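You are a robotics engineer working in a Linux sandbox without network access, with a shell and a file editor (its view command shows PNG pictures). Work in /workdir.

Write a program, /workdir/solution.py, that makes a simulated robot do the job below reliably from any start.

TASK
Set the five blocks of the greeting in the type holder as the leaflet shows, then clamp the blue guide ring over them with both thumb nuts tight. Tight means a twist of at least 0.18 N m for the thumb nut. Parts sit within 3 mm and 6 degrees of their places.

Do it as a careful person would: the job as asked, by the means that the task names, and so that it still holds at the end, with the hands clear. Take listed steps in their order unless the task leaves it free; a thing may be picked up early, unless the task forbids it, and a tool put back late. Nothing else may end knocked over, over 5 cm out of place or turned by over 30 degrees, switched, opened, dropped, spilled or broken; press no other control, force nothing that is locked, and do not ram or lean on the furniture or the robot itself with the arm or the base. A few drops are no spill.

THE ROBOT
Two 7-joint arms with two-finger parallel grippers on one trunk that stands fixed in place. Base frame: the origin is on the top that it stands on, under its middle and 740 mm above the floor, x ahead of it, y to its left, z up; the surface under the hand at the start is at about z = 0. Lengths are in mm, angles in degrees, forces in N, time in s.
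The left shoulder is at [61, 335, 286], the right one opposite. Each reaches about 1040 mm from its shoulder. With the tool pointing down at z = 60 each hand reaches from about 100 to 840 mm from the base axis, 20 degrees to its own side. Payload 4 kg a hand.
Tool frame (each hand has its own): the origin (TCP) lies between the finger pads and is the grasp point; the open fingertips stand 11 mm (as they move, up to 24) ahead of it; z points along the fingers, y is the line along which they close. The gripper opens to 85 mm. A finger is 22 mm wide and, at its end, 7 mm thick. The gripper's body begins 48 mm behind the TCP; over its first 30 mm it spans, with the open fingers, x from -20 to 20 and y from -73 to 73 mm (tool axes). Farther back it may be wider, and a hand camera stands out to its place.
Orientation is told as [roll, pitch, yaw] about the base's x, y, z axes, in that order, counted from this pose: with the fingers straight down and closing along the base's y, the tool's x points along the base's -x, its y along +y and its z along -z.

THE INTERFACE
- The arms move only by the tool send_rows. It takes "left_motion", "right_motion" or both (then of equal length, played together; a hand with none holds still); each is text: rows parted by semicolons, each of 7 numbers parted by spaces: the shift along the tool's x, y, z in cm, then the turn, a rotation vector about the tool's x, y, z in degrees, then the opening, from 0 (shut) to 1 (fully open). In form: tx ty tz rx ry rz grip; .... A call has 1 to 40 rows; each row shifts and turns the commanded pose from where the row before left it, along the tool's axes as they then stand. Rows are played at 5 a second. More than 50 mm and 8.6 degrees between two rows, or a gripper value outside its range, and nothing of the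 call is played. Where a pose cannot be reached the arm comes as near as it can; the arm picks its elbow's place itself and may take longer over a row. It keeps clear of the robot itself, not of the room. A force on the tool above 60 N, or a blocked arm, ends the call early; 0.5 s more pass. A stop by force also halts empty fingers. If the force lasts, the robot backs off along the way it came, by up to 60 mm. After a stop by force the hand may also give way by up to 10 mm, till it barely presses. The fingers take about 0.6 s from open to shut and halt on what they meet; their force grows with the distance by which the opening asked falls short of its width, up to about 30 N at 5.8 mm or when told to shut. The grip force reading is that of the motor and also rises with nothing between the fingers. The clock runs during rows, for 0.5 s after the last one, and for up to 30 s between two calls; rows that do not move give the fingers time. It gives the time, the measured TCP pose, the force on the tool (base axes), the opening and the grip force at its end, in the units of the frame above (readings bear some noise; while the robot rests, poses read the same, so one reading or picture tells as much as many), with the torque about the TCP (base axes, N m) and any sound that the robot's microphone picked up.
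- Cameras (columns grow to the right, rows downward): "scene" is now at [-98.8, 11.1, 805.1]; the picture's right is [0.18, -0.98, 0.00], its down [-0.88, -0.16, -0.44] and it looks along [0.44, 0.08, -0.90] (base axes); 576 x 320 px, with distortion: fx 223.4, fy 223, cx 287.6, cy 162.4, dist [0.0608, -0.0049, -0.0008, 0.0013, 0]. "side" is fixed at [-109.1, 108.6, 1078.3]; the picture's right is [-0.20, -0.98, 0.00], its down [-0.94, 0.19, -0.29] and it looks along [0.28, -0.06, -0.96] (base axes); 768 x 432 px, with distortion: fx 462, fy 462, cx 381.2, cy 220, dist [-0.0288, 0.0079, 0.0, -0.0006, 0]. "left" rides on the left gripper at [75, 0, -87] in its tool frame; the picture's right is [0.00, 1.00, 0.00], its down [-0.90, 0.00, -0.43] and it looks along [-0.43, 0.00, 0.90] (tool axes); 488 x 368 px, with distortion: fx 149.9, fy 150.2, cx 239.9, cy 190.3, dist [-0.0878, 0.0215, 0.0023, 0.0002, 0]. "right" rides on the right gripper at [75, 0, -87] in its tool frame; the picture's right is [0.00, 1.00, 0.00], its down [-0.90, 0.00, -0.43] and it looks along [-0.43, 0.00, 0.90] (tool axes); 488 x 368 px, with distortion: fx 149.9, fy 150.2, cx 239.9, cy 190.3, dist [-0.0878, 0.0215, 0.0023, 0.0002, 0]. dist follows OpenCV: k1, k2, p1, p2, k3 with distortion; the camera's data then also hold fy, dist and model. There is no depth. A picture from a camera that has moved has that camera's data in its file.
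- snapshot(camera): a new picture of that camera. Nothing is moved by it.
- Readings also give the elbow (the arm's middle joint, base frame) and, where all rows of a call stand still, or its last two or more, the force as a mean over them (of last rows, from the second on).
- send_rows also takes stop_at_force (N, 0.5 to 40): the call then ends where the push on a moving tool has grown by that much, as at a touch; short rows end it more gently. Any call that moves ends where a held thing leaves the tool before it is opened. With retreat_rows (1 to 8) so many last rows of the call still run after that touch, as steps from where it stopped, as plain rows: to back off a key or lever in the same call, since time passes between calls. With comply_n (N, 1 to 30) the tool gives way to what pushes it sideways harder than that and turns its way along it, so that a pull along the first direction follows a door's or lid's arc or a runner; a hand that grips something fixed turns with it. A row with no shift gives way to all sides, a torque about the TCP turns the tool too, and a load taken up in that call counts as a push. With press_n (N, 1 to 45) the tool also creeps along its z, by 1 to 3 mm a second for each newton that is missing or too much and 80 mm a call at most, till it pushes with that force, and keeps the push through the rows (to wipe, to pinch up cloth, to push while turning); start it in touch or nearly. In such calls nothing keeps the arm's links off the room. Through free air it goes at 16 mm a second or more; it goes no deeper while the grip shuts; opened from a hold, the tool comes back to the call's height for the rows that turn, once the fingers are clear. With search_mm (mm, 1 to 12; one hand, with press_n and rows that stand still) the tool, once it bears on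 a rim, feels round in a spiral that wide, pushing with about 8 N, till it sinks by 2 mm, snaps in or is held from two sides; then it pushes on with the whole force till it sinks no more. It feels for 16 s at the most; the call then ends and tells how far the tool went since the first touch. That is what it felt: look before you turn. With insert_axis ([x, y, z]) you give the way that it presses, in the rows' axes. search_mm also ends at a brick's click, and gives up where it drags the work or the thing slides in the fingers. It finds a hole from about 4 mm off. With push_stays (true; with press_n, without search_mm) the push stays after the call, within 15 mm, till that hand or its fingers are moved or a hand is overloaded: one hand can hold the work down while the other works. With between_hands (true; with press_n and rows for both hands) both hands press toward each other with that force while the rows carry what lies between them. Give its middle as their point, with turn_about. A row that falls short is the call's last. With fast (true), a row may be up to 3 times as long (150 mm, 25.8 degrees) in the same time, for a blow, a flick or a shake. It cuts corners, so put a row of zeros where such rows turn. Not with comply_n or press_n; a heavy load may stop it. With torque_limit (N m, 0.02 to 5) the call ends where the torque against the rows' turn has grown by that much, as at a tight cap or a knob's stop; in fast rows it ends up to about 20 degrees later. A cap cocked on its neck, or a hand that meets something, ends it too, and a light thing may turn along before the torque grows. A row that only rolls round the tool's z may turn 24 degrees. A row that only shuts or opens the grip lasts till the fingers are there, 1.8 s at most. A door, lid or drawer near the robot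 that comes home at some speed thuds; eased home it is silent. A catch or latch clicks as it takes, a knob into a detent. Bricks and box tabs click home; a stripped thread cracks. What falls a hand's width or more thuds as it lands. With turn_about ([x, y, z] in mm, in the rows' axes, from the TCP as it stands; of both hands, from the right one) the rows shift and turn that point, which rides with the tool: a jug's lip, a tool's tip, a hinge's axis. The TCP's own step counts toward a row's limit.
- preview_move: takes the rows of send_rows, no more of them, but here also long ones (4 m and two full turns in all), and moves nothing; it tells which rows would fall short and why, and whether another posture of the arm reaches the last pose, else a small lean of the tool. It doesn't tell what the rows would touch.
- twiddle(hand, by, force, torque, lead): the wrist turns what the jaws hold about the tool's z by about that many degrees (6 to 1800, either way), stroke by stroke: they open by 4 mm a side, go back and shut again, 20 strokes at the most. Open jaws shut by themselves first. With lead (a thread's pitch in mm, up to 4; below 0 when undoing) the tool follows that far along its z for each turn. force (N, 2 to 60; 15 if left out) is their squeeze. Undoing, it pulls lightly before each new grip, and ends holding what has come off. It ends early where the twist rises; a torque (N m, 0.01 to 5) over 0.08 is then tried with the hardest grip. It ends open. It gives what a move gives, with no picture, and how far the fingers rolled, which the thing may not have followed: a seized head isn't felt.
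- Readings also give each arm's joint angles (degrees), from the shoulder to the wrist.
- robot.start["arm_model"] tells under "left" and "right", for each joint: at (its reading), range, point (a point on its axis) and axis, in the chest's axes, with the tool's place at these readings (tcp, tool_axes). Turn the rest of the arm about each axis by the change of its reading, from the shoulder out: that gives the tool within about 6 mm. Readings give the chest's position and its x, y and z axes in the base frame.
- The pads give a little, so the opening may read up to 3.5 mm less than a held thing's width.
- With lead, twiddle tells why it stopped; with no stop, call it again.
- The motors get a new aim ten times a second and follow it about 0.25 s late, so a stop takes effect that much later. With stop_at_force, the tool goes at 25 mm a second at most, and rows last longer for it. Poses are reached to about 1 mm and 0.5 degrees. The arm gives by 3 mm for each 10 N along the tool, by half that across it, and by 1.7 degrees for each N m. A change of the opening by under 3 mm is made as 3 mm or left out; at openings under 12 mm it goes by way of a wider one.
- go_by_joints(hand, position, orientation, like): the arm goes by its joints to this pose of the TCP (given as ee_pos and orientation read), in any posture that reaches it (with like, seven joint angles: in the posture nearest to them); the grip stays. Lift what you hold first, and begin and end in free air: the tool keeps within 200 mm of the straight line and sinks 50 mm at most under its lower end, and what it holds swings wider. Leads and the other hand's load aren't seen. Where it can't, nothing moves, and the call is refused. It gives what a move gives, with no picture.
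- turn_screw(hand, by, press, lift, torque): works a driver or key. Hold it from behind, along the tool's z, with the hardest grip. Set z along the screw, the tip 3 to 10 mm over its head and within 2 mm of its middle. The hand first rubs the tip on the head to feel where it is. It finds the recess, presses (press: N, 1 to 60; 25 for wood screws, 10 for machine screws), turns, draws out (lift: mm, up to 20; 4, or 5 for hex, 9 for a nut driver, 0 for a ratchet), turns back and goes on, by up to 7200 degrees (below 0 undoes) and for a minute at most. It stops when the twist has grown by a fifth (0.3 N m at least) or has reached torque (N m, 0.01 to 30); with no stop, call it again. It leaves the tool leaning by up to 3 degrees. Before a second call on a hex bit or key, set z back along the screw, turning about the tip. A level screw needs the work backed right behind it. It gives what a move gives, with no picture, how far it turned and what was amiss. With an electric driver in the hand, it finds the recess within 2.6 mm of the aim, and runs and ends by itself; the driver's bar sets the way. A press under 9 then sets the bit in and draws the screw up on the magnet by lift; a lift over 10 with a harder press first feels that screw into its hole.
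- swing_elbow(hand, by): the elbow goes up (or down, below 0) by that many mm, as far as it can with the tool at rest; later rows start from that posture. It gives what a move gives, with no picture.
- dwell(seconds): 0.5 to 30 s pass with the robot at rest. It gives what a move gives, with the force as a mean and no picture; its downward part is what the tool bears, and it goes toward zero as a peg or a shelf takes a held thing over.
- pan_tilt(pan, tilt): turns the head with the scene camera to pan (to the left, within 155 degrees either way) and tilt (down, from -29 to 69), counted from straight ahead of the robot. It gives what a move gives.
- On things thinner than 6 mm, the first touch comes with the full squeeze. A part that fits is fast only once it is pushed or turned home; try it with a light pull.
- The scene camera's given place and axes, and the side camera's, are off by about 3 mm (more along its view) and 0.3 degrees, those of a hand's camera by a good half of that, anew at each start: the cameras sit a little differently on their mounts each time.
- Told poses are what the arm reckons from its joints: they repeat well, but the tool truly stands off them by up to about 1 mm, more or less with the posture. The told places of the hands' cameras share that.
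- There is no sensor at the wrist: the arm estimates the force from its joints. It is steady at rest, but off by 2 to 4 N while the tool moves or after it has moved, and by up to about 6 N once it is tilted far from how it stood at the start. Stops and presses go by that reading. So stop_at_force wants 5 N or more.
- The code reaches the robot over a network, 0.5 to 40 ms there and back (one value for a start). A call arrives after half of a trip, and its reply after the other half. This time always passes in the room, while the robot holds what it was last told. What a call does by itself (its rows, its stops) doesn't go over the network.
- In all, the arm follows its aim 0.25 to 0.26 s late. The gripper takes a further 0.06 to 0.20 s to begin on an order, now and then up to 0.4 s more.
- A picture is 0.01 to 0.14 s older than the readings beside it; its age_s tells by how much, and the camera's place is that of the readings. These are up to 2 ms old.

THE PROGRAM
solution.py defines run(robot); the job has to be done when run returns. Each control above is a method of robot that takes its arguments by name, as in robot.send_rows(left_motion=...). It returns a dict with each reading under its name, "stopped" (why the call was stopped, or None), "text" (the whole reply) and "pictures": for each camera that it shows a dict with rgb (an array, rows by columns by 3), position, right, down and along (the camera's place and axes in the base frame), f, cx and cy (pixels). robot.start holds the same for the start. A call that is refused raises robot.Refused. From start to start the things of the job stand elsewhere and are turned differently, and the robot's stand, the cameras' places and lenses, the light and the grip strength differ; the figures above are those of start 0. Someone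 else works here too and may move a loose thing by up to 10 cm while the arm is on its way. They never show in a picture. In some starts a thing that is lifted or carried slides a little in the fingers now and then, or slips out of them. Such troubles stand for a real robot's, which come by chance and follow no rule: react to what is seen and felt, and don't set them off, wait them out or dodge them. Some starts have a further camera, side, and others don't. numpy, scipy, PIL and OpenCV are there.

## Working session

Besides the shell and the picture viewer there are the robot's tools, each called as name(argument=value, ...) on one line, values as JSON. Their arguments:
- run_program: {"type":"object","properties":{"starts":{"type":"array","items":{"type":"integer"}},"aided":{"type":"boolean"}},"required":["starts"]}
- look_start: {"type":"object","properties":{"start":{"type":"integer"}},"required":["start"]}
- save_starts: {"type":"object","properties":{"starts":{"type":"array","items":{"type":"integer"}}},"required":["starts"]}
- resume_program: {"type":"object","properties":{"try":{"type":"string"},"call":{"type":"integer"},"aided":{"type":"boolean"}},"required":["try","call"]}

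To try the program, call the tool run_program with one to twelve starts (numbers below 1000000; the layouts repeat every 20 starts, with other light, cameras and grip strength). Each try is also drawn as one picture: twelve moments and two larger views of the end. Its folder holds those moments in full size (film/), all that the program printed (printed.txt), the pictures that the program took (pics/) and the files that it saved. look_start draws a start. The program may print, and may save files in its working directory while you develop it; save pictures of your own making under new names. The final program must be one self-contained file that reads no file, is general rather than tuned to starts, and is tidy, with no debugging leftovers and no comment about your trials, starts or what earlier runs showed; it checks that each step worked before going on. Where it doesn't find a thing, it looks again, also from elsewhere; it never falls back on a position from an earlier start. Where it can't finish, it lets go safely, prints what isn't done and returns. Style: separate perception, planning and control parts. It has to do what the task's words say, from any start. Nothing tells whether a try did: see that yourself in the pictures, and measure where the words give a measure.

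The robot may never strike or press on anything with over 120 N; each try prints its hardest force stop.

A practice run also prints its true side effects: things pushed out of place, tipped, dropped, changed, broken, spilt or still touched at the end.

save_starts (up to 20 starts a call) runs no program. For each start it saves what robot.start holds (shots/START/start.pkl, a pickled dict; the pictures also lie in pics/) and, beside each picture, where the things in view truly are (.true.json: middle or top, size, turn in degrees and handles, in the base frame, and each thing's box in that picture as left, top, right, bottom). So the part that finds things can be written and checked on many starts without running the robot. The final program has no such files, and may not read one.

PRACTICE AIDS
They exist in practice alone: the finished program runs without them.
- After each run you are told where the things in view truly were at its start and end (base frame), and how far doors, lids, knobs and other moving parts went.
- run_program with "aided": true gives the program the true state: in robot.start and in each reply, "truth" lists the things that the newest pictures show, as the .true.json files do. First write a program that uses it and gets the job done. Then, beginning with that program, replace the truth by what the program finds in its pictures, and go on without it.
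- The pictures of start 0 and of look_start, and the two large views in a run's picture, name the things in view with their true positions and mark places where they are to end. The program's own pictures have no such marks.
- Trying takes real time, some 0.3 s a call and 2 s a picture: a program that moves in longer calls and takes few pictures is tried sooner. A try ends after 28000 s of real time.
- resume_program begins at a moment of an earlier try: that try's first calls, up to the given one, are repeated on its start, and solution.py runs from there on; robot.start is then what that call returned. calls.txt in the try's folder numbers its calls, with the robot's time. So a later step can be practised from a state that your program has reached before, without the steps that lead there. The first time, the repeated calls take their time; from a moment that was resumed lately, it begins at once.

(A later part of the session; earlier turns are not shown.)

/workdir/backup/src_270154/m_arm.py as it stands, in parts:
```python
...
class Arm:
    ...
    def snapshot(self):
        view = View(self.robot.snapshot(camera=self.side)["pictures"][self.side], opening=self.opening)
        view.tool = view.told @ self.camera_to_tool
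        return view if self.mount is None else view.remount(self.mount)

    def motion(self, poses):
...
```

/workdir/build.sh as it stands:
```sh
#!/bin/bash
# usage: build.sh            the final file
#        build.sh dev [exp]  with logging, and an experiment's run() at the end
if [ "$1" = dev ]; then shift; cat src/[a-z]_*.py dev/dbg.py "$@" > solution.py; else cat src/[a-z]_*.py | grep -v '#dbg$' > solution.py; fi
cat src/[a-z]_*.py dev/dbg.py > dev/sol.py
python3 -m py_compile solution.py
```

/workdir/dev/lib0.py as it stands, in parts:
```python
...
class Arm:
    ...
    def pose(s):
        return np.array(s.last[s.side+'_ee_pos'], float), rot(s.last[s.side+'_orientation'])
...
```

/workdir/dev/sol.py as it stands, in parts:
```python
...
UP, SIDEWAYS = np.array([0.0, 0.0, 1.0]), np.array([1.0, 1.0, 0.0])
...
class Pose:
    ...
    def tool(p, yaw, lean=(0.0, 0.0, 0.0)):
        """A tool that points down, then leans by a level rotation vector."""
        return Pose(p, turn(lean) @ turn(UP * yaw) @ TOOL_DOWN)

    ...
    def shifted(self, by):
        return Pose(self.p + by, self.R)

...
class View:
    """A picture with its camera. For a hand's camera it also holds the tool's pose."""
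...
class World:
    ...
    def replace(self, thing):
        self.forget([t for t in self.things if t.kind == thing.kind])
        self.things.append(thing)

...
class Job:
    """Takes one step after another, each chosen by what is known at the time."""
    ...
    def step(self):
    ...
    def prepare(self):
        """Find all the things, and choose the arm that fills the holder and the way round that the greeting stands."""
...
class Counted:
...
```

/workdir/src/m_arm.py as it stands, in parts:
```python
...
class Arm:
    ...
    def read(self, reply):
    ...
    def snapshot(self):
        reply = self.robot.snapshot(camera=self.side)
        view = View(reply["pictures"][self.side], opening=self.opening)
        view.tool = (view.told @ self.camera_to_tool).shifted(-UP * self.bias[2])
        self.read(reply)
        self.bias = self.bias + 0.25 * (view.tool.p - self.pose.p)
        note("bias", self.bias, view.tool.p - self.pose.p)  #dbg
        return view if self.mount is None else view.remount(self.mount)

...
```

run_program(starts=[21,24,15,25,3,9,5,2], aided=true)

```text
start 21: the program crashed; ended at 19 s after 11 calls; force stops 0; side effects: none; picture: runs/027_start21/film.png
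truly, at the start (base frame, mm): type holder middle [411.0, 166.0, 22.0], turned -35.0 degrees; have type block middle [281.0, 279.0, 12.0], turned -104.0 degrees; shortest type block middle [358.0, 447.0, 12.0], turned 132.0 degrees; day type block middle [287.0, 441.0, 12.0], turned 174.0 degrees; heart type block middle [379.0, 294.0, 12.0], turned 141.0 degrees; lovely type block middle [259.0, 137.0, 12.0], turned -179.0 degrees; guide ring middle [163.0, -46.0, 15.0], turned -160.0 degrees; thumb nut middle [377.0, 3.0, 8.0], turned 41.0 degrees; thumb nut middle [297.0, 69.0, 8.0], turned 45.0 degrees; leaflet middle [513.0, -72.0, 133.0], turned -132.0 degrees; ring rest middle [163.0, -46.0, 6.0], turned -160.0 degrees
truly, at the end (base frame, mm): type holder middle [411.0, 166.0, 22.0], turned -35.0 degrees; have type block middle [281.0, 279.0, 12.0], turned -104.0 degrees; shortest type block middle [358.0, 447.0, 12.0], turned 132.0 degrees; day type block middle [287.0, 441.0, 12.0], turned 174.0 degrees; heart type block middle [379.0, 294.0, 12.0], turned 141.0 degrees; lovely type block middle [259.0, 137.0, 12.0], turned -179.0 degrees; guide ring middle [163.0, -46.0, 15.0], turned -160.0 degrees; thumb nut middle [377.0, 3.0, 8.0], turned 41.0 degrees; thumb nut middle [297.0, 69.0, 8.0], turned 45.0 degrees; leaflet middle [513.0, -72.0, 133.0], turned -132.0 degrees
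== checkpoint 0 ('a',) real 0
   [6] hint holder [402. 172.   0.] 0 1.71 False
Traceback (most recent call last):
  File "solution.py", line 3159, in run
    plain_run(Counted(robot))
    ~~~~~~~~~^^^^^^^^^^^^^^^^
  File "solution.py", line 3086, in run
    Job(robot).run()
    ~~~~~~~~~~~~~~^^
  File "solution.py", line 2905, in run
    self.work()
    ~~~~~~~~~^^
  File "solution.py", line 2921, in work
    self.step()
    ~~~~~~~~~^^
  File "solution.py", line 2931, in step
    return self.prepare()
           ~~~~~~~~~~~~^^
  File "solution.py", line 2949, in prepare
    self.cell.search()
    ~~~~~~~~~~~~~~~~^^
  File "solution.py", line 2530, in search
    if not suffices() and not any(suffices() for _ in self.ways_to_look()):
                              ~~~^^^^^^^^^^^^^^^^^^^^^^^^^^^^^^^^^^^^^^^^^
  File "solution.py", line 2530, in <genexpr>
    if not suffices() and not any(suffices() for _ in self.ways_to_look()):
                                                      ~~~~~~~~~~~~~~~~~^^
  File "solution.py", line 2507, in ways_to_look
    yield from self.follow_hints(1 if self.world.fallen else 2)
  File "solution.py", line 2498, in follow_hints
    steep = next(views, None)
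  File "solution.py", line 2466, in views_round
    steep = self.inspect(point, side, wrist)
  File "solution.py", line 2461, in inspect
    return self.look(arm)
           ~~~~~~~~~^^^^^
  File "solution.py", line 2433, in look
    view = arm.snapshot()
  File "solution.py", line 2229, in snapshot
    self.read(reply)
    ~~~~~~~~~^^^^^^^
  File "solution.py", line 2200, in read
    turned = Rotation.from_euler("xyz", reading("orientation"), degrees=True).as_matrix()
                                        ~~~~~~~^^^^^^^^^^^^^^^
  File "solution.py", line 2198, in reading
    return np.array(reply[f"{self.side}_{name}"], float)
                    ~~~~~^^^^^^^^^^^^^^^^^^^^^^^
KeyError: 'left_orientation'

start 24: the program crashed; ended at 20 s after 11 calls; force stops 0; side effects: none; picture: runs/027_start24/film.png
truly, at the start (base frame, mm): type holder middle [333.0, 446.0, 22.0], turned 140.0 degrees; have type block middle [654.0, 484.0, 12.0], turned -163.0 degrees; shortest type block middle [402.0, 284.0, 12.0], turned -138.0 degrees; day type block middle [505.0, 568.0, 12.0], turned 29.0 degrees; heart type block middle [629.0, 524.0, 12.0], turned 62.0 degrees; lovely type block middle [461.0, 354.0, 12.0], turned -4.0 degrees; guide ring middle [272.0, 202.0, 15.0], turned -165.0 degrees; thumb nut middle [255.0, 389.0, 8.0], turned -75.0 degrees; thumb nut middle [237.0, 62.0, 8.0], turned 5.0 degrees; leaflet middle [556.0, 153.0, 133.0], turned -132.0 degrees; ring rest middle [272.0, 202.0, 6.0], turned -165.0 degrees
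truly, at the end (base frame, mm): type holder middle [333.0, 446.0, 22.0], turned 140.0 degrees; have type block middle [654.0, 484.0, 12.0], turned -163.0 degrees; shortest type block middle [402.0, 284.0, 12.0], turned -138.0 degrees; day type block middle [505.0, 568.0, 12.0], turned 29.0 degrees; heart type block middle [629.0, 524.0, 12.0], turned 62.0 degrees; lovely type block middle [461.0, 354.0, 12.0], turned -4.0 degrees; guide ring middle [272.0, 202.0, 15.0], turned -165.0 degrees; thumb nut middle [255.0, 389.0, 8.0], turned -75.0 degrees; thumb nut middle [237.0, 62.0, 8.0], turned 5.0 degrees
== checkpoint 0 ('a',) real 0
   [6] hint holder [336. 448.   0.] 0 1.72 False
Traceback (most recent call last):
  File "solution.py", line 3159, in run
    plain_run(Counted(robot))
    ~~~~~~~~~^^^^^^^^^^^^^^^^
  File "solution.py", line 3086, in run
    Job(robot).run()
    ~~~~~~~~~~~~~~^^
  File "solution.py", line 2905, in run
    self.work()
    ~~~~~~~~~^^
  File "solution.py", line 2921, in work
    self.step()
    ~~~~~~~~~^^
  File "solution.py", line 2931, in step
    return self.prepare()
           ~~~~~~~~~~~~^^
  File "solution.py", line 2949, in prepare
    self.cell.search()
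    ~~~~~~~~~~~~~~~~^^
  File "solution.py", line 2530, in search
    if not suffices() and not any(suffices() for _ in self.ways_to_look()):
                              ~~~^^^^^^^^^^^^^^^^^^^^^^^^^^^^^^^^^^^^^^^^^
  File "solution.py", line 2530, in <genexpr>
    if not suffices() and not any(suffices() for _ in self.ways_to_look()):
                                                      ~~~~~~~~~~~~~~~~~^^
  File "solution.py", line 2507, in ways_to_look
    yield from self.follow_hints(1 if self.world.fallen else 2)
  File "solution.py", line 2498, in follow_hints
    steep = next(views, None)
  File "solution.py", line 2466, in views_round
    steep = self.inspect(point, side, wrist)
  File "solution.py", line 2461, in inspect
    return self.look(arm)
           ~~~~~~~~~^^^^^
  File "solution.py", line 2433, in look
    view = arm.snapshot()
  File "solution.py", line 2229, in snapshot
    self.read(reply)
    ~~~~~~~~~^^^^^^^
  File "solution.py", line 2200, in read
    turned = Rotation.from_euler("xyz", reading("orientation"), degrees=True).as_matrix()
                                        ~~~~~~~^^^^^^^^^^^^^^^
  File "solution.py", line 2198, in reading
    return np.array(reply[f"{self.side}_{name}"], float)
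                    ~~~~~^^^^^^^^^^^^^^^^^^^^^^^
KeyError: 'left_orientation'

start 15: the program crashed; ended at 20 s after 11 calls; force stops 0; side effects: none; picture: runs/027_start15/film.png
truly, at the start (base frame, mm): type holder middle [415.0, 174.0, 22.0], turned 29.0 degrees; have type block middle [637.0, 353.0, 12.0], turned 145.0 degrees; shortest type block middle [275.0, 258.0, 12.0], turned -124.0 degrees; day type block middle [541.0, 343.0, 12.0], turned 62.0 degrees; heart type block middle [491.0, 294.0, 12.0], turned -127.0 degrees; lovely type block middle [375.0, 296.0, 12.0], turned -63.0 degrees; guide ring middle [299.0, 14.0, 15.0], turned -139.0 degrees; thumb nut middle [224.0, 145.0, 8.0], turned -4.0 degrees; thumb nut middle [313.0, 218.0, 8.0], turned -158.0 degrees; ring rest middle [299.0, 14.0, 6.0], turned -139.0 degrees; leaflet middle [582.0, 61.0, 133.0], turned -135.0 degrees
truly, at the end (base frame, mm): type holder middle [415.0, 174.0, 22.0], turned 29.0 degrees; have type block middle [637.0, 353.0, 12.0], turned 145.0 degrees; shortest type block middle [275.0, 258.0, 12.0], turned -124.0 degrees; day type block middle [541.0, 343.0, 12.0], turned 62.0 degrees; heart type block middle [491.0, 294.0, 12.0], turned -127.0 degrees; lovely type block middle [375.0, 296.0, 12.0], turned -63.0 degrees; guide ring middle [299.0, 14.0, 15.0], turned -139.0 degrees; thumb nut middle [224.0, 145.0, 8.0], turned -4.0 degrees; thumb nut middle [313.0, 218.0, 8.0], turned -158.0 degrees
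== checkpoint 0 ('a',) real 0
   [6] hint holder [420. 184.   0.] 0 1.69 False
Traceback (most recent call last):
  File "solution.py", line 3159, in run
    plain_run(Counted(robot))
    ~~~~~~~~~^^^^^^^^^^^^^^^^
  File "solution.py", line 3086, in run
    Job(robot).run()
    ~~~~~~~~~~~~~~^^
  File "solution.py", line 2905, in run
    self.work()
    ~~~~~~~~~^^
  File "solution.py", line 2921, in work
    self.step()
    ~~~~~~~~~^^
  File "solution.py", line 2931, in step
    return self.prepare()
           ~~~~~~~~~~~~^^
  File "solution.py", line 2949, in prepare
    self.cell.search()
    ~~~~~~~~~~~~~~~~^^
  File "solution.py", line 2530, in search
    if not suffices() and not any(suffices() for _ in self.ways_to_look()):
                              ~~~^^^^^^^^^^^^^^^^^^^^^^^^^^^^^^^^^^^^^^^^^
  File "solution.py", line 2530, in <genexpr>
    if not suffices() and not any(suffices() for _ in self.ways_to_look()):
                                                      ~~~~~~~~~~~~~~~~~^^
  File "solution.py", line 2507, in ways_to_look
    yield from self.follow_hints(1 if self.world.fallen else 2)
  File "solution.py", line 2498, in follow_hints
    steep = next(views, None)
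  File "solution.py", line 2466, in views_round
    steep = self.inspect(point, side, wrist)
  File "solution.py", line 2461, in inspect
    return self.look(arm)
           ~~~~~~~~~^^^^^
  File "solution.py", line 2433, in look
    view = arm.snapshot()
  File "solution.py", line 2229, in snapshot
    self.read(reply)
    ~~~~~~~~~^^^^^^^
  File "solution.py", line 2200, in read
    turned = Rotation.from_euler("xyz", reading("orientation"), degrees=True).as_matrix()
                                        ~~~~~~~^^^^^^^^^^^^^^^
  File "solution.py", line 2198, in reading
    return np.array(reply[f"{self.side}_{name}"], float)
                    ~~~~~^^^^^^^^^^^^^^^^^^^^^^^
KeyError: 'left_orientation'

start 25: the program crashed; ended at 19 s after 11 calls; force stops 0; side effects: none; picture: runs/027_start25/film.png
truly, at the start (base frame, mm): type holder middle [443.0, 293.0, 22.0], turned 44.0 degrees; have type block middle [593.0, 215.0, 12.0], turned -72.0 degrees; shortest type block middle [502.0, 183.0, 12.0], turned 175.0 degrees; day type block middle [421.0, 64.0, 12.0], turned 110.0 degrees; heart type block middle [410.0, 403.0, 12.0], turned -74.0 degrees; lovely type block middle [446.0, 454.0, 12.0], turned 55.0 degrees; guide ring middle [308.0, -29.0, 15.0], turned -131.0 degrees; thumb nut middle [212.0, 198.0, 8.0], turned 158.0 degrees; thumb nut middle [304.0, 81.0, 8.0], turned -38.0 degrees; ring rest middle [308.0, -29.0, 6.0], turned -131.0 degrees; leaflet middle [609.0, 13.0, 133.0], turned -135.0 degrees
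truly, at the end (base frame, mm): type holder middle [443.0, 293.0, 22.0], turned 44.0 degrees; have type block middle [593.0, 215.0, 12.0], turned -72.0 degrees; shortest type block middle [502.0, 183.0, 12.0], turned 175.0 degrees; day type block middle [421.0, 64.0, 12.0], turned 110.0 degrees; heart type block middle [410.0, 403.0, 12.0], turned -74.0 degrees; lovely type block middle [446.0, 454.0, 12.0], turned 55.0 degrees; guide ring middle [308.0, -29.0, 15.0], turned -131.0 degrees; thumb nut middle [212.0, 198.0, 8.0], turned 158.0 degrees; thumb nut middle [304.0, 81.0, 8.0], turned -38.0 degrees
== checkpoint 0 ('a',) real 0
   [6] hint holder [444. 286.   0.] 0 1.68 False
Traceback (most recent call last):
  File "solution.py", line 3159, in run
    plain_run(Counted(robot))
    ~~~~~~~~~^^^^^^^^^^^^^^^^
  File "solution.py", line 3086, in run
    Job(robot).run()
    ~~~~~~~~~~~~~~^^
  File "solution.py", line 2905, in run
    self.work()
    ~~~~~~~~~^^
  File "solution.py", line 2921, in work
    self.step()
    ~~~~~~~~~^^
  File "solution.py", line 2931, in step
    return self.prepare()
           ~~~~~~~~~~~~^^
  File "solution.py", line 2949, in prepare
    self.cell.search()
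    ~~~~~~~~~~~~~~~~^^
  File "solution.py", line 2530, in search
    if not suffices() and not any(suffices() for _ in self.ways_to_look()):
                              ~~~^^^^^^^^^^^^^^^^^^^^^^^^^^^^^^^^^^^^^^^^^
  File "solution.py", line 2530, in <genexpr>
    if not suffices() and not any(suffices() for _ in self.ways_to_look()):
                                                      ~~~~~~~~~~~~~~~~~^^
  File "solution.py", line 2507, in ways_to_look
    yield from self.follow_hints(1 if self.world.fallen else 2)
  File "solution.py", line 2498, in follow_hints
    steep = next(views, None)
  File "solution.py", line 2466, in views_round
    steep = self.inspect(point, side, wrist)
  File "solution.py", line 2461, in inspect
    return self.look(arm)
           ~~~~~~~~~^^^^^
  File "solution.py", line 2433, in look
    view = arm.snapshot()
  File "solution.py", line 2229, in snapshot
    self.read(reply)
    ~~~~~~~~~^^^^^^^
  File "solution.py", line 2200, in read
    turned = Rotation.from_euler("xyz", reading("orientation"), degrees=True).as_matrix()
                                        ~~~~~~~^^^^^^^^^^^^^^^
  File "solution.py", line 2198, in reading
    return np.array(reply[f"{self.side}_{name}"], float)
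                    ~~~~~^^^^^^^^^^^^^^^^^^^^^^^
KeyError: 'left_orientation'

start 3: the program crashed; ended at 16 s after 11 calls; force stops 0; side effects: none; picture: runs/027_start3/film.png
truly, at the start (base frame, mm): type holder middle [269.0, 176.0, 22.0], turned 144.0 degrees; have type block middle [541.0, 252.0, 12.0], turned -59.0 degrees; shortest type block middle [438.0, 235.0, 12.0], turned -75.0 degrees; day type block middle [341.0, 343.0, 12.0], turned 177.0 degrees; heart type block middle [405.0, 311.0, 12.0], turned 60.0 degrees; lovely type block middle [313.0, 23.0, 12.0], turned -32.0 degrees; guide ring middle [144.0, -75.0, 15.0], turned -147.0 degrees; thumb nut middle [123.0, 69.0, 8.0], turned -94.0 degrees; thumb nut middle [63.0, 125.0, 8.0], turned -145.0 degrees; leaflet middle [454.0, -59.0, 133.0], turned -132.0 degrees; ring rest middle [144.0, -75.0, 6.0], turned -147.0 degrees
truly, at the end (base frame, mm): type holder middle [269.0, 176.0, 22.0], turned 144.0 degrees; have type block middle [541.0, 252.0, 12.0], turned -59.0 degrees; shortest type block middle [438.0, 235.0, 12.0], turned -75.0 degrees; day type block middle [341.0, 343.0, 12.0], turned 177.0 degrees; heart type block middle [405.0, 311.0, 12.0], turned 60.0 degrees; lovely type block middle [313.0, 23.0, 12.0], turned -32.0 degrees; guide ring middle [144.0, -75.0, 15.0], turned -147.0 degrees; thumb nut middle [123.0, 69.0, 8.0], turned -94.0 degrees; thumb nut middle [63.0, 125.0, 8.0], turned -145.0 degrees; leaflet middle [454.0, -59.0, 133.0], turned -132.0 degrees
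== checkpoint 0 ('a',) real 0
   [6] hint holder [270. 178.   0.] 0 1.69 False
Traceback (most recent call last):
  File "solution.py", line 3159, in run
    plain_run(Counted(robot))
    ~~~~~~~~~^^^^^^^^^^^^^^^^
  File "solution.py", line 3086, in run
    Job(robot).run()
    ~~~~~~~~~~~~~~^^
  File "solution.py", line 2905, in run
    self.work()
    ~~~~~~~~~^^
  File "solution.py", line 2921, in work
    self.step()
    ~~~~~~~~~^^
  File "solution.py", line 2931, in step
    return self.prepare()
           ~~~~~~~~~~~~^^
  File "solution.py", line 2949, in prepare
    self.cell.search()
    ~~~~~~~~~~~~~~~~^^
  File "solution.py", line 2530, in search
    if not suffices() and not any(suffices() for _ in self.ways_to_look()):
                              ~~~^^^^^^^^^^^^^^^^^^^^^^^^^^^^^^^^^^^^^^^^^
  File "solution.py", line 2530, in <genexpr>
    if not suffices() and not any(suffices() for _ in self.ways_to_look()):
                                                      ~~~~~~~~~~~~~~~~~^^
  File "solution.py", line 2507, in ways_to_look
    yield from self.follow_hints(1 if self.world.fallen else 2)
  File "solution.py", line 2498, in follow_hints
    steep = next(views, None)
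  File "solution.py", line 2466, in views_round
    steep = self.inspect(point, side, wrist)
  File "solution.py", line 2461, in inspect
    return self.look(arm)
           ~~~~~~~~~^^^^^
  File "solution.py", line 2433, in look
    view = arm.snapshot()
  File "solution.py", line 2229, in snapshot
    self.read(reply)
    ~~~~~~~~~^^^^^^^
  File "solution.py", line 2200, in read
    turned = Rotation.from_euler("xyz", reading("orientation"), degrees=True).as_matrix()
                                        ~~~~~~~^^^^^^^^^^^^^^^
  File "solution.py", line 2198, in reading
    return np.array(reply[f"{self.side}_{name}"], float)
                    ~~~~~^^^^^^^^^^^^^^^^^^^^^^^
KeyError: 'right_orientation'

start 9: the program crashed; ended at 23 s after 11 calls; force stops 0; side effects: none; picture: runs/027_start9/film.png
truly, at the start (base frame, mm): type holder middle [269.0, 231.0, 22.0], turned 2.0 degrees; have type block middle [277.0, 140.0, 12.0], turned -156.0 degrees; shortest type block middle [208.0, 598.0, 12.0], turned 165.0 degrees; day type block middle [217.0, 340.0, 12.0], turned 170.0 degrees; heart type block middle [241.0, 406.0, 12.0], turned -146.0 degrees; lovely type block middle [341.0, 349.0, 12.0], turned -51.0 degrees; guide ring middle [385.0, 80.0, 15.0], turned -67.0 degrees; thumb nut middle [477.0, 229.0, 8.0], turned 147.0 degrees; thumb nut middle [130.0, 135.0, 8.0], turned 27.0 degrees; ring rest middle [385.0, 80.0, 6.0], turned -67.0 degrees; leaflet middle [619.0, 255.0, 133.0], turned -90.0 degrees
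truly, at the end (base frame, mm): type holder middle [269.0, 231.0, 22.0], turned 2.0 degrees; have type block middle [277.0, 140.0, 12.0], turned -156.0 degrees; shortest type block middle [208.0, 598.0, 12.0], turned 165.0 degrees; day type block middle [217.0, 340.0, 12.0], turned 170.0 degrees; heart type block middle [241.0, 406.0, 12.0], turned -146.0 degrees; lovely type block middle [341.0, 349.0, 12.0], turned -51.0 degrees; guide ring middle [385.0, 80.0, 15.0], turned -67.0 degrees; thumb nut middle [477.0, 229.0, 8.0], turned 147.0 degrees; thumb nut middle [130.0, 135.0, 8.0], turned 27.0 degrees
== checkpoint 0 ('a',) real 0
   [6] hint holder [270. 238.   0.] 0 1.64 False
Traceback (most recent call last):
  File "solution.py", line 3159, in run
    plain_run(Counted(robot))
    ~~~~~~~~~^^^^^^^^^^^^^^^^
  File "solution.py", line 3086, in run
    Job(robot).run()
    ~~~~~~~~~~~~~~^^
  File "solution.py", line 2905, in run
    self.work()
    ~~~~~~~~~^^
  File "solution.py", line 2921, in work
    self.step()
    ~~~~~~~~~^^
  File "solution.py", line 2931, in step
    return self.prepare()
           ~~~~~~~~~~~~^^
  File "solution.py", line 2949, in prepare
    self.cell.search()
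    ~~~~~~~~~~~~~~~~^^
  File "solution.py", line 2530, in search
    if not suffices() and not any(suffices() for _ in self.ways_to_look()):
                              ~~~^^^^^^^^^^^^^^^^^^^^^^^^^^^^^^^^^^^^^^^^^
  File "solution.py", line 2530, in <genexpr>
    if not suffices() and not any(suffices() for _ in self.ways_to_look()):
                                                      ~~~~~~~~~~~~~~~~~^^
  File "solution.py", line 2507, in ways_to_look
    yield from self.follow_hints(1 if self.world.fallen else 2)
  File "solution.py", line 2498, in follow_hints
    steep = next(views, None)
  File "solution.py", line 2466, in views_round
    steep = self.inspect(point, side, wrist)
  File "solution.py", line 2461, in inspect
    return self.look(arm)
           ~~~~~~~~~^^^^^
  File "solution.py", line 2433, in look
    view = arm.snapshot()
  File "solution.py", line 2229, in snapshot
    self.read(reply)
    ~~~~~~~~~^^^^^^^
  File "solution.py", line 2200, in read
    turned = Rotation.from_euler("xyz", reading("orientation"), degrees=True).as_matrix()
                                        ~~~~~~~^^^^^^^^^^^^^^^
  File "solution.py", line 2198, in reading
    return np.array(reply[f"{self.side}_{name}"], float)
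                    ~~~~~^^^^^^^^^^^^^^^^^^^^^^^
KeyError: 'right_orientation'

start 5: the program crashed; ended at 19 s after 11 calls; force stops 0; side effects: none; picture: runs/027_start5/film.png
truly, at the start (base frame, mm): type holder middle [443.0, 293.0, 22.0], turned 44.0 degrees; have type block middle [593.0, 215.0, 12.0], turned -72.0 degrees; shortest type block middle [502.0, 183.0, 12.0], turned 175.0 degrees; day type block middle [421.0, 64.0, 12.0], turned 110.0 degrees; heart type block middle [410.0, 403.0, 12.0], turned -74.0 degrees; lovely type block middle [446.0, 454.0, 12.0], turned 55.0 degrees; guide ring middle [308.0, -29.0, 15.0], turned -131.0 degrees; thumb nut middle [212.0, 198.0, 8.0], turned 158.0 degrees; thumb nut middle [304.0, 81.0, 8.0], turned -38.0 degrees; ring rest middle [308.0, -29.0, 6.0], turned -131.0 degrees; leaflet middle [609.0, 13.0, 133.0], turned -135.0 degrees
truly, at the end (base frame, mm): type holder middle [443.0, 293.0, 22.0], turned 44.0 degrees; have type block middle [593.0, 215.0, 12.0], turned -72.0 degrees; shortest type block middle [502.0, 183.0, 12.0], turned 175.0 degrees; day type block middle [421.0, 64.0, 12.0], turned 110.0 degrees; heart type block middle [410.0, 403.0, 12.0], turned -74.0 degrees; lovely type block middle [446.0, 454.0, 12.0], turned 55.0 degrees; guide ring middle [308.0, -29.0, 15.0], turned -131.0 degrees; thumb nut middle [212.0, 198.0, 8.0], turned 158.0 degrees; thumb nut middle [304.0, 81.0, 8.0], turned -38.0 degrees
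== checkpoint 0 ('a',) real 0
   [6] hint holder [444. 286.   0.] 0 1.73 False
Traceback (most recent call last):
  File "solution.py", line 3159, in run
    plain_run(Counted(robot))
    ~~~~~~~~~^^^^^^^^^^^^^^^^
  File "solution.py", line 3086, in run
    Job(robot).run()
    ~~~~~~~~~~~~~~^^
  File "solution.py", line 2905, in run
    self.work()
    ~~~~~~~~~^^
  File "solution.py", line 2921, in work
    self.step()
    ~~~~~~~~~^^
  File "solution.py", line 2931, in step
    return self.prepare()
           ~~~~~~~~~~~~^^
  File "solution.py", line 2949, in prepare
    self.cell.search()
    ~~~~~~~~~~~~~~~~^^
  File "solution.py", line 2530, in search
    if not suffices() and not any(suffices() for _ in self.ways_to_look()):
                              ~~~^^^^^^^^^^^^^^^^^^^^^^^^^^^^^^^^^^^^^^^^^
  File "solution.py", line 2530, in <genexpr>
    if not suffices() and not any(suffices() for _ in self.ways_to_look()):
                                                      ~~~~~~~~~~~~~~~~~^^
  File "solution.py", line 2507, in ways_to_look
    yield from self.follow_hints(1 if self.world.fallen else 2)
  File "solution.py", line 2498, in follow_hints
    steep = next(views, None)
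  File "solution.py", line 2466, in views_round
    steep = self.inspect(point, side, wrist)
  File "solution.py", line 2461, in inspect
    return self.look(arm)
           ~~~~~~~~~^^^^^
  File "solution.py", line 2433, in look
    view = arm.snapshot()
  File "solution.py", line 2229, in snapshot
    self.read(reply)
    ~~~~~~~~~^^^^^^^
  File "solution.py", line 2200, in read
    turned = Rotation.from_euler("xyz", reading("orientation"), degrees=True).as_matrix()
                                        ~~~~~~~^^^^^^^^^^^^^^^
  File "solution.py", line 2198, in reading
    return np.array(reply[f"{self.side}_{name}"], float)
                    ~~~~~^^^^^^^^^^^^^^^^^^^^^^^
KeyError: 'left_orientation'

start 2: the program crashed; ended at 23 s after 11 calls; force stops 0; side effects: none; picture: runs/027_start2/film.png
truly, at the start (base frame, mm): type holder middle [217.0, -74.0, 22.0], turned 80.0 degrees; have type block middle [410.0, 178.0, 12.0], turned -177.0 degrees; shortest type block middle [296.0, 67.0, 12.0], turned -148.0 degrees; day type block middle [424.0, -42.0, 12.0], turned 163.0 degrees; heart type block middle [284.0, 117.0, 12.0], turned 96.0 degrees; lovely type block middle [246.0, 119.0, 12.0], turned 73.0 degrees; guide ring middle [391.0, -212.0, 15.0], turned -86.0 degrees; thumb nut middle [350.0, 81.0, 8.0], turned -159.0 degrees; thumb nut middle [53.0, -108.0, 8.0], turned 130.0 degrees; leaflet middle [566.0, -13.0, 133.0], turned -93.0 degrees; ring rest middle [391.0, -212.0, 6.0], turned -86.0 degrees
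truly, at the end (base frame, mm): type holder middle [217.0, -74.0, 22.0], turned 80.0 degrees; have type block middle [410.0, 178.0, 12.0], turned -177.0 degrees; shortest type block middle [296.0, 67.0, 12.0], turned -148.0 degrees; day type block middle [424.0, -42.0, 12.0], turned 163.0 degrees; heart type block middle [284.0, 117.0, 12.0], turned 96.0 degrees; lovely type block middle [246.0, 119.0, 12.0], turned 73.0 degrees; guide ring middle [391.0, -212.0, 15.0], turned -86.0 degrees; thumb nut middle [350.0, 81.0, 8.0], turned -159.0 degrees; thumb nut middle [53.0, -108.0, 8.0], turned 130.0 degrees
== checkpoint 0 ('a',) real 0
   [6] hint holder [216. -74.   0.] 0 1.74 False
Traceback (most recent call last):
  File "solution.py", line 3159, in run
    plain_run(Counted(robot))
    ~~~~~~~~~^^^^^^^^^^^^^^^^
  File "solution.py", line 3086, in run
    Job(robot).run()
    ~~~~~~~~~~~~~~^^
  File "solution.py", line 2905, in run
    self.work()
    ~~~~~~~~~^^
  File "solution.py", line 2921, in work
    self.step()
    ~~~~~~~~~^^
  File "solution.py", line 2931, in step
    return self.prepare()
           ~~~~~~~~~~~~^^
  File "solution.py", line 2949, in prepare
    self.cell.search()
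    ~~~~~~~~~~~~~~~~^^
  File "solution.py", line 2530, in search
    if not suffices() and not any(suffices() for _ in self.ways_to_look()):
                              ~~~^^^^^^^^^^^^^^^^^^^^^^^^^^^^^^^^^^^^^^^^^
  File "solution.py", line 2530, in <genexpr>
    if not suffices() and not any(suffices() for _ in self.ways_to_look()):
                                                      ~~~~~~~~~~~~~~~~~^^
  File "solution.py", line 2507, in ways_to_look
    yield from self.follow_hints(1 if self.world.fallen else 2)
  File "solution.py", line 2498, in follow_hints
    steep = next(views, None)
  File "solution.py", line 2466, in views_round
    steep = self.inspect(point, side, wrist)
  File "solution.py", line 2461, in inspect
    return self.look(arm)
           ~~~~~~~~~^^^^^
  File "solution.py", line 2433, in look
    view = arm.snapshot()
  File "solution.py", line 2229, in snapshot
    self.read(reply)
    ~~~~~~~~~^^^^^^^
  File "solution.py", line 2200, in read
    turned = Rotation.from_euler("xyz", reading("orientation"), degrees=True).as_matrix()
                                        ~~~~~~~^^^^^^^^^^^^^^^
  File "solution.py", line 2198, in reading
    return np.array(reply[f"{self.side}_{name}"], float)
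                    ~~~~~^^^^^^^^^^^^^^^^^^^^^^^
KeyError: 'left_orientation'
```

```bash
cd /workdir && python3 - <<'E'
def sub(path, old, new, count=1):
    s=open(path).read()
    assert s.count(old)>=1, (path, old)
    open(path,'w').write(s.replace(old,new,count))
sub('src/m_arm.py','''        reply = self.robot.snapshot(camera=self.side)
        view = View(reply["pictures"][self.side], opening=self.opening)
        view.tool = (view.told @ self.camera_to_tool).shifted(-UP * self.bias[2])
        self.read(reply)
        self.bias = self.bias + 0.25 * (view.tool.p - self.pose.p)
''','''        view = View(self.robot.snapshot(camera=self.side)["pictures"][self.side], opening=self.opening)
        view.tool = (view.told @ self.camera_to_tool).shifted(-UP * self.bias[2])
        self.bias = self.bias + 0.2 * np.clip(view.tool.p - self.pose.p, -0.5, 0.5)
''')
E
cat > dev/exp_short.py <<'E'
def run(robot):
    robot = Counted(robot)
    job = Job(robot); job.prepare(); job.step()
E
./build.sh dev dev/exp_short.py
```

```text
(no output)
```

run_program(starts=[3], aided=true)

```text
start 3: the program ran to its end; ended at 65 s after 50 calls; force stops 0; side effects: none; picture: runs/028_start3/film.png
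truly, at the start (base frame, mm): type holder middle [269.0, 176.0, 22.0], turned 144.0 degrees; have type block middle [541.0, 252.0, 12.0], turned -59.0 degrees; shortest type block middle [438.0, 235.0, 12.0], turned -75.0 degrees; day type block middle [341.0, 343.0, 12.0], turned 177.0 degrees; heart type block middle [405.0, 311.0, 12.0], turned 60.0 degrees; lovely type block middle [313.0, 23.0, 12.0], turned -32.0 degrees; guide ring middle [144.0, -75.0, 15.0], turned -147.0 degrees; thumb nut middle [123.0, 69.0, 8.0], turned -94.0 degrees; thumb nut middle [63.0, 125.0, 8.0], turned -145.0 degrees; leaflet middle [454.0, -59.0, 133.0], turned -132.0 degrees; ring rest middle [144.0, -75.0, 6.0], turned -147.0 degrees
truly, at the end (base frame, mm): type holder middle [269.0, 176.0, 22.0], turned 144.0 degrees; have type block middle [541.0, 252.0, 12.0], turned -59.0 degrees; shortest type block middle [262.0, 199.0, 18.0], turned -37.0 degrees; day type block middle [341.0, 343.0, 12.0], turned 177.0 degrees; heart type block middle [405.0, 311.0, 12.0], turned 60.0 degrees; lovely type block middle [313.0, 23.0, 12.0], turned -32.0 degrees; guide ring middle [144.0, -75.0, 15.0], turned -147.0 degrees; thumb nut middle [123.0, 69.0, 8.0], turned -94.0 degrees; thumb nut middle [63.0, 125.0, 8.0], turned -145.0 degrees; ring rest middle [144.0, -75.0, 6.0], turned -147.0 degrees; leaflet middle [454.0, -59.0, 133.0], turned -132.0 degrees
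lse
   [31] bias [-0.05  0.72  0.59] [ 0.12 -0.07 -0.13]
   [31] view [307. 334.  65.]
   [31] track a [ 0.4  0.3 -1.6] 0.085
   [31] sureness a 0.43
   [31] track heart [ 0.2  0.2 -0.6] 0.083
   [31] sureness heart 0.83
   [31] identify [340. 342.  12.] 609 [('day', 0.06), ('heart', 0.206), ('nut', 0.301)]
   [31] sureness day 0.43
   [31] leaflet [384.16  -0.18   0.  ] yaw -132.42 tilt 0.00
   [31] thing holder [268.52 177.26  -0.01] yaw -36.44 tilt 0.09 True 0.0
   [31] thing ring [143.97 -74.54  18.  ] yaw -147.35 tilt 0.00 True 0.0
   [31] thing rest [143.97 -74.54   0.  ] yaw -147.35 tilt 0.00 False 0.0
   [31] thing nut [122.53  70.35   7.5 ] yaw 0.00 tilt 0.00 True 0.0
   [31] thing nut [ 63.15 126.07   7.5 ] yaw 0.00 tilt 0.00 True 0.0
   [31] thing lovely [312.87  23.61  11.51] yaw -31.66 tilt 0.00 True 0.31
   [31] thing have [540.38 253.35  11.5 ] yaw -59.01 tilt 0.01 True 0.34
   [31] thing a [437.78 235.67  11.5 ] yaw -75.98 tilt 0.00 True 0.43
   [31] thing heart [405.1  311.61  11.5 ] yaw 60.79 tilt 0.00 True 0.83
   [31] thing day [340.8  343.41  11.5 ] yaw 176.51 tilt 0.00 True 0.43
   [31] move a right True False 0 from [437.78 235.67  11.5 ] yaw -75.98 tilt 0.00 to [262.38 199.2   17.52] yaw -36.44 tilt 0.09 tool [437.78 235.67  36.39] yaw 104.02 tilt 180.00 14.0
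   [35] bias [-0.12  0.73  0.58] [-0.37  0.07 -0.04]
   [35] view [437. 236.  78.]
   [35] holder fit [268.34 177.26  -0.24] yaw -36.32 tilt 0.02 0.94 109 24
   [35] track have [ 0.4  0.4 -0.1] 0.077
   [35] sureness have 0.51
   [35] track a [-0.3  0.   1.4] 0.083
   [35] sureness a 0.51
   [35] track heart [-0.4  0.2 -0.5] 0.074
   [35] sureness heart 1.46
   [35] track day [-0.3  0.1  0.3] 0.079
   [35] sureness day 1.01
   [38] grip a 14.1 [-0.6  0.4  0.3 -0.2  0.  -0.1]
   [39] bias [-0.13  0.75  0.56] [-0.03  0.11 -0.09]
   [39] likeness 0.87
   [39] in hand a [-0.9  0.3  0.  -0.  -0.  -0. ]
   [43] bias [-0.12  0.73  0.53] [ 0.02 -0.13 -0.16]
   [43] view [289. 180.  91.]
   [43] holder fit [268.52 177.43   0.24] yaw -36.42 tilt 0.02 0.98 147 36
   [43] track day [-0.3  0.3 -0.2] 0.114
   [43] sureness day 1.13
   [43] likeness 0.9
   [43] in hand a [ 0.1 -0.2  0.   0.   0.  -0. ]
   [45] settle [ 0.32 -0.47 -0.25 -0.21  0.05 -0.02]
   [46] bias [-0.11  0.64  0.49] [ 0.07 -0.44 -0.19]
   [46] view [261. 197.  69.]
   [46] likeness 0.95
   [46] in hand a [-0.5   0.09 -0.    0.    0.   -0.  ]
   [47] height [ 1.9 -1.2  5.7]
   [48] pushed [-0.3  0.5  5.8] [0.9, -2.4, 3.6]
```

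```bash
cd /workdir && ./build.sh dev
```

```text
(no output)
```

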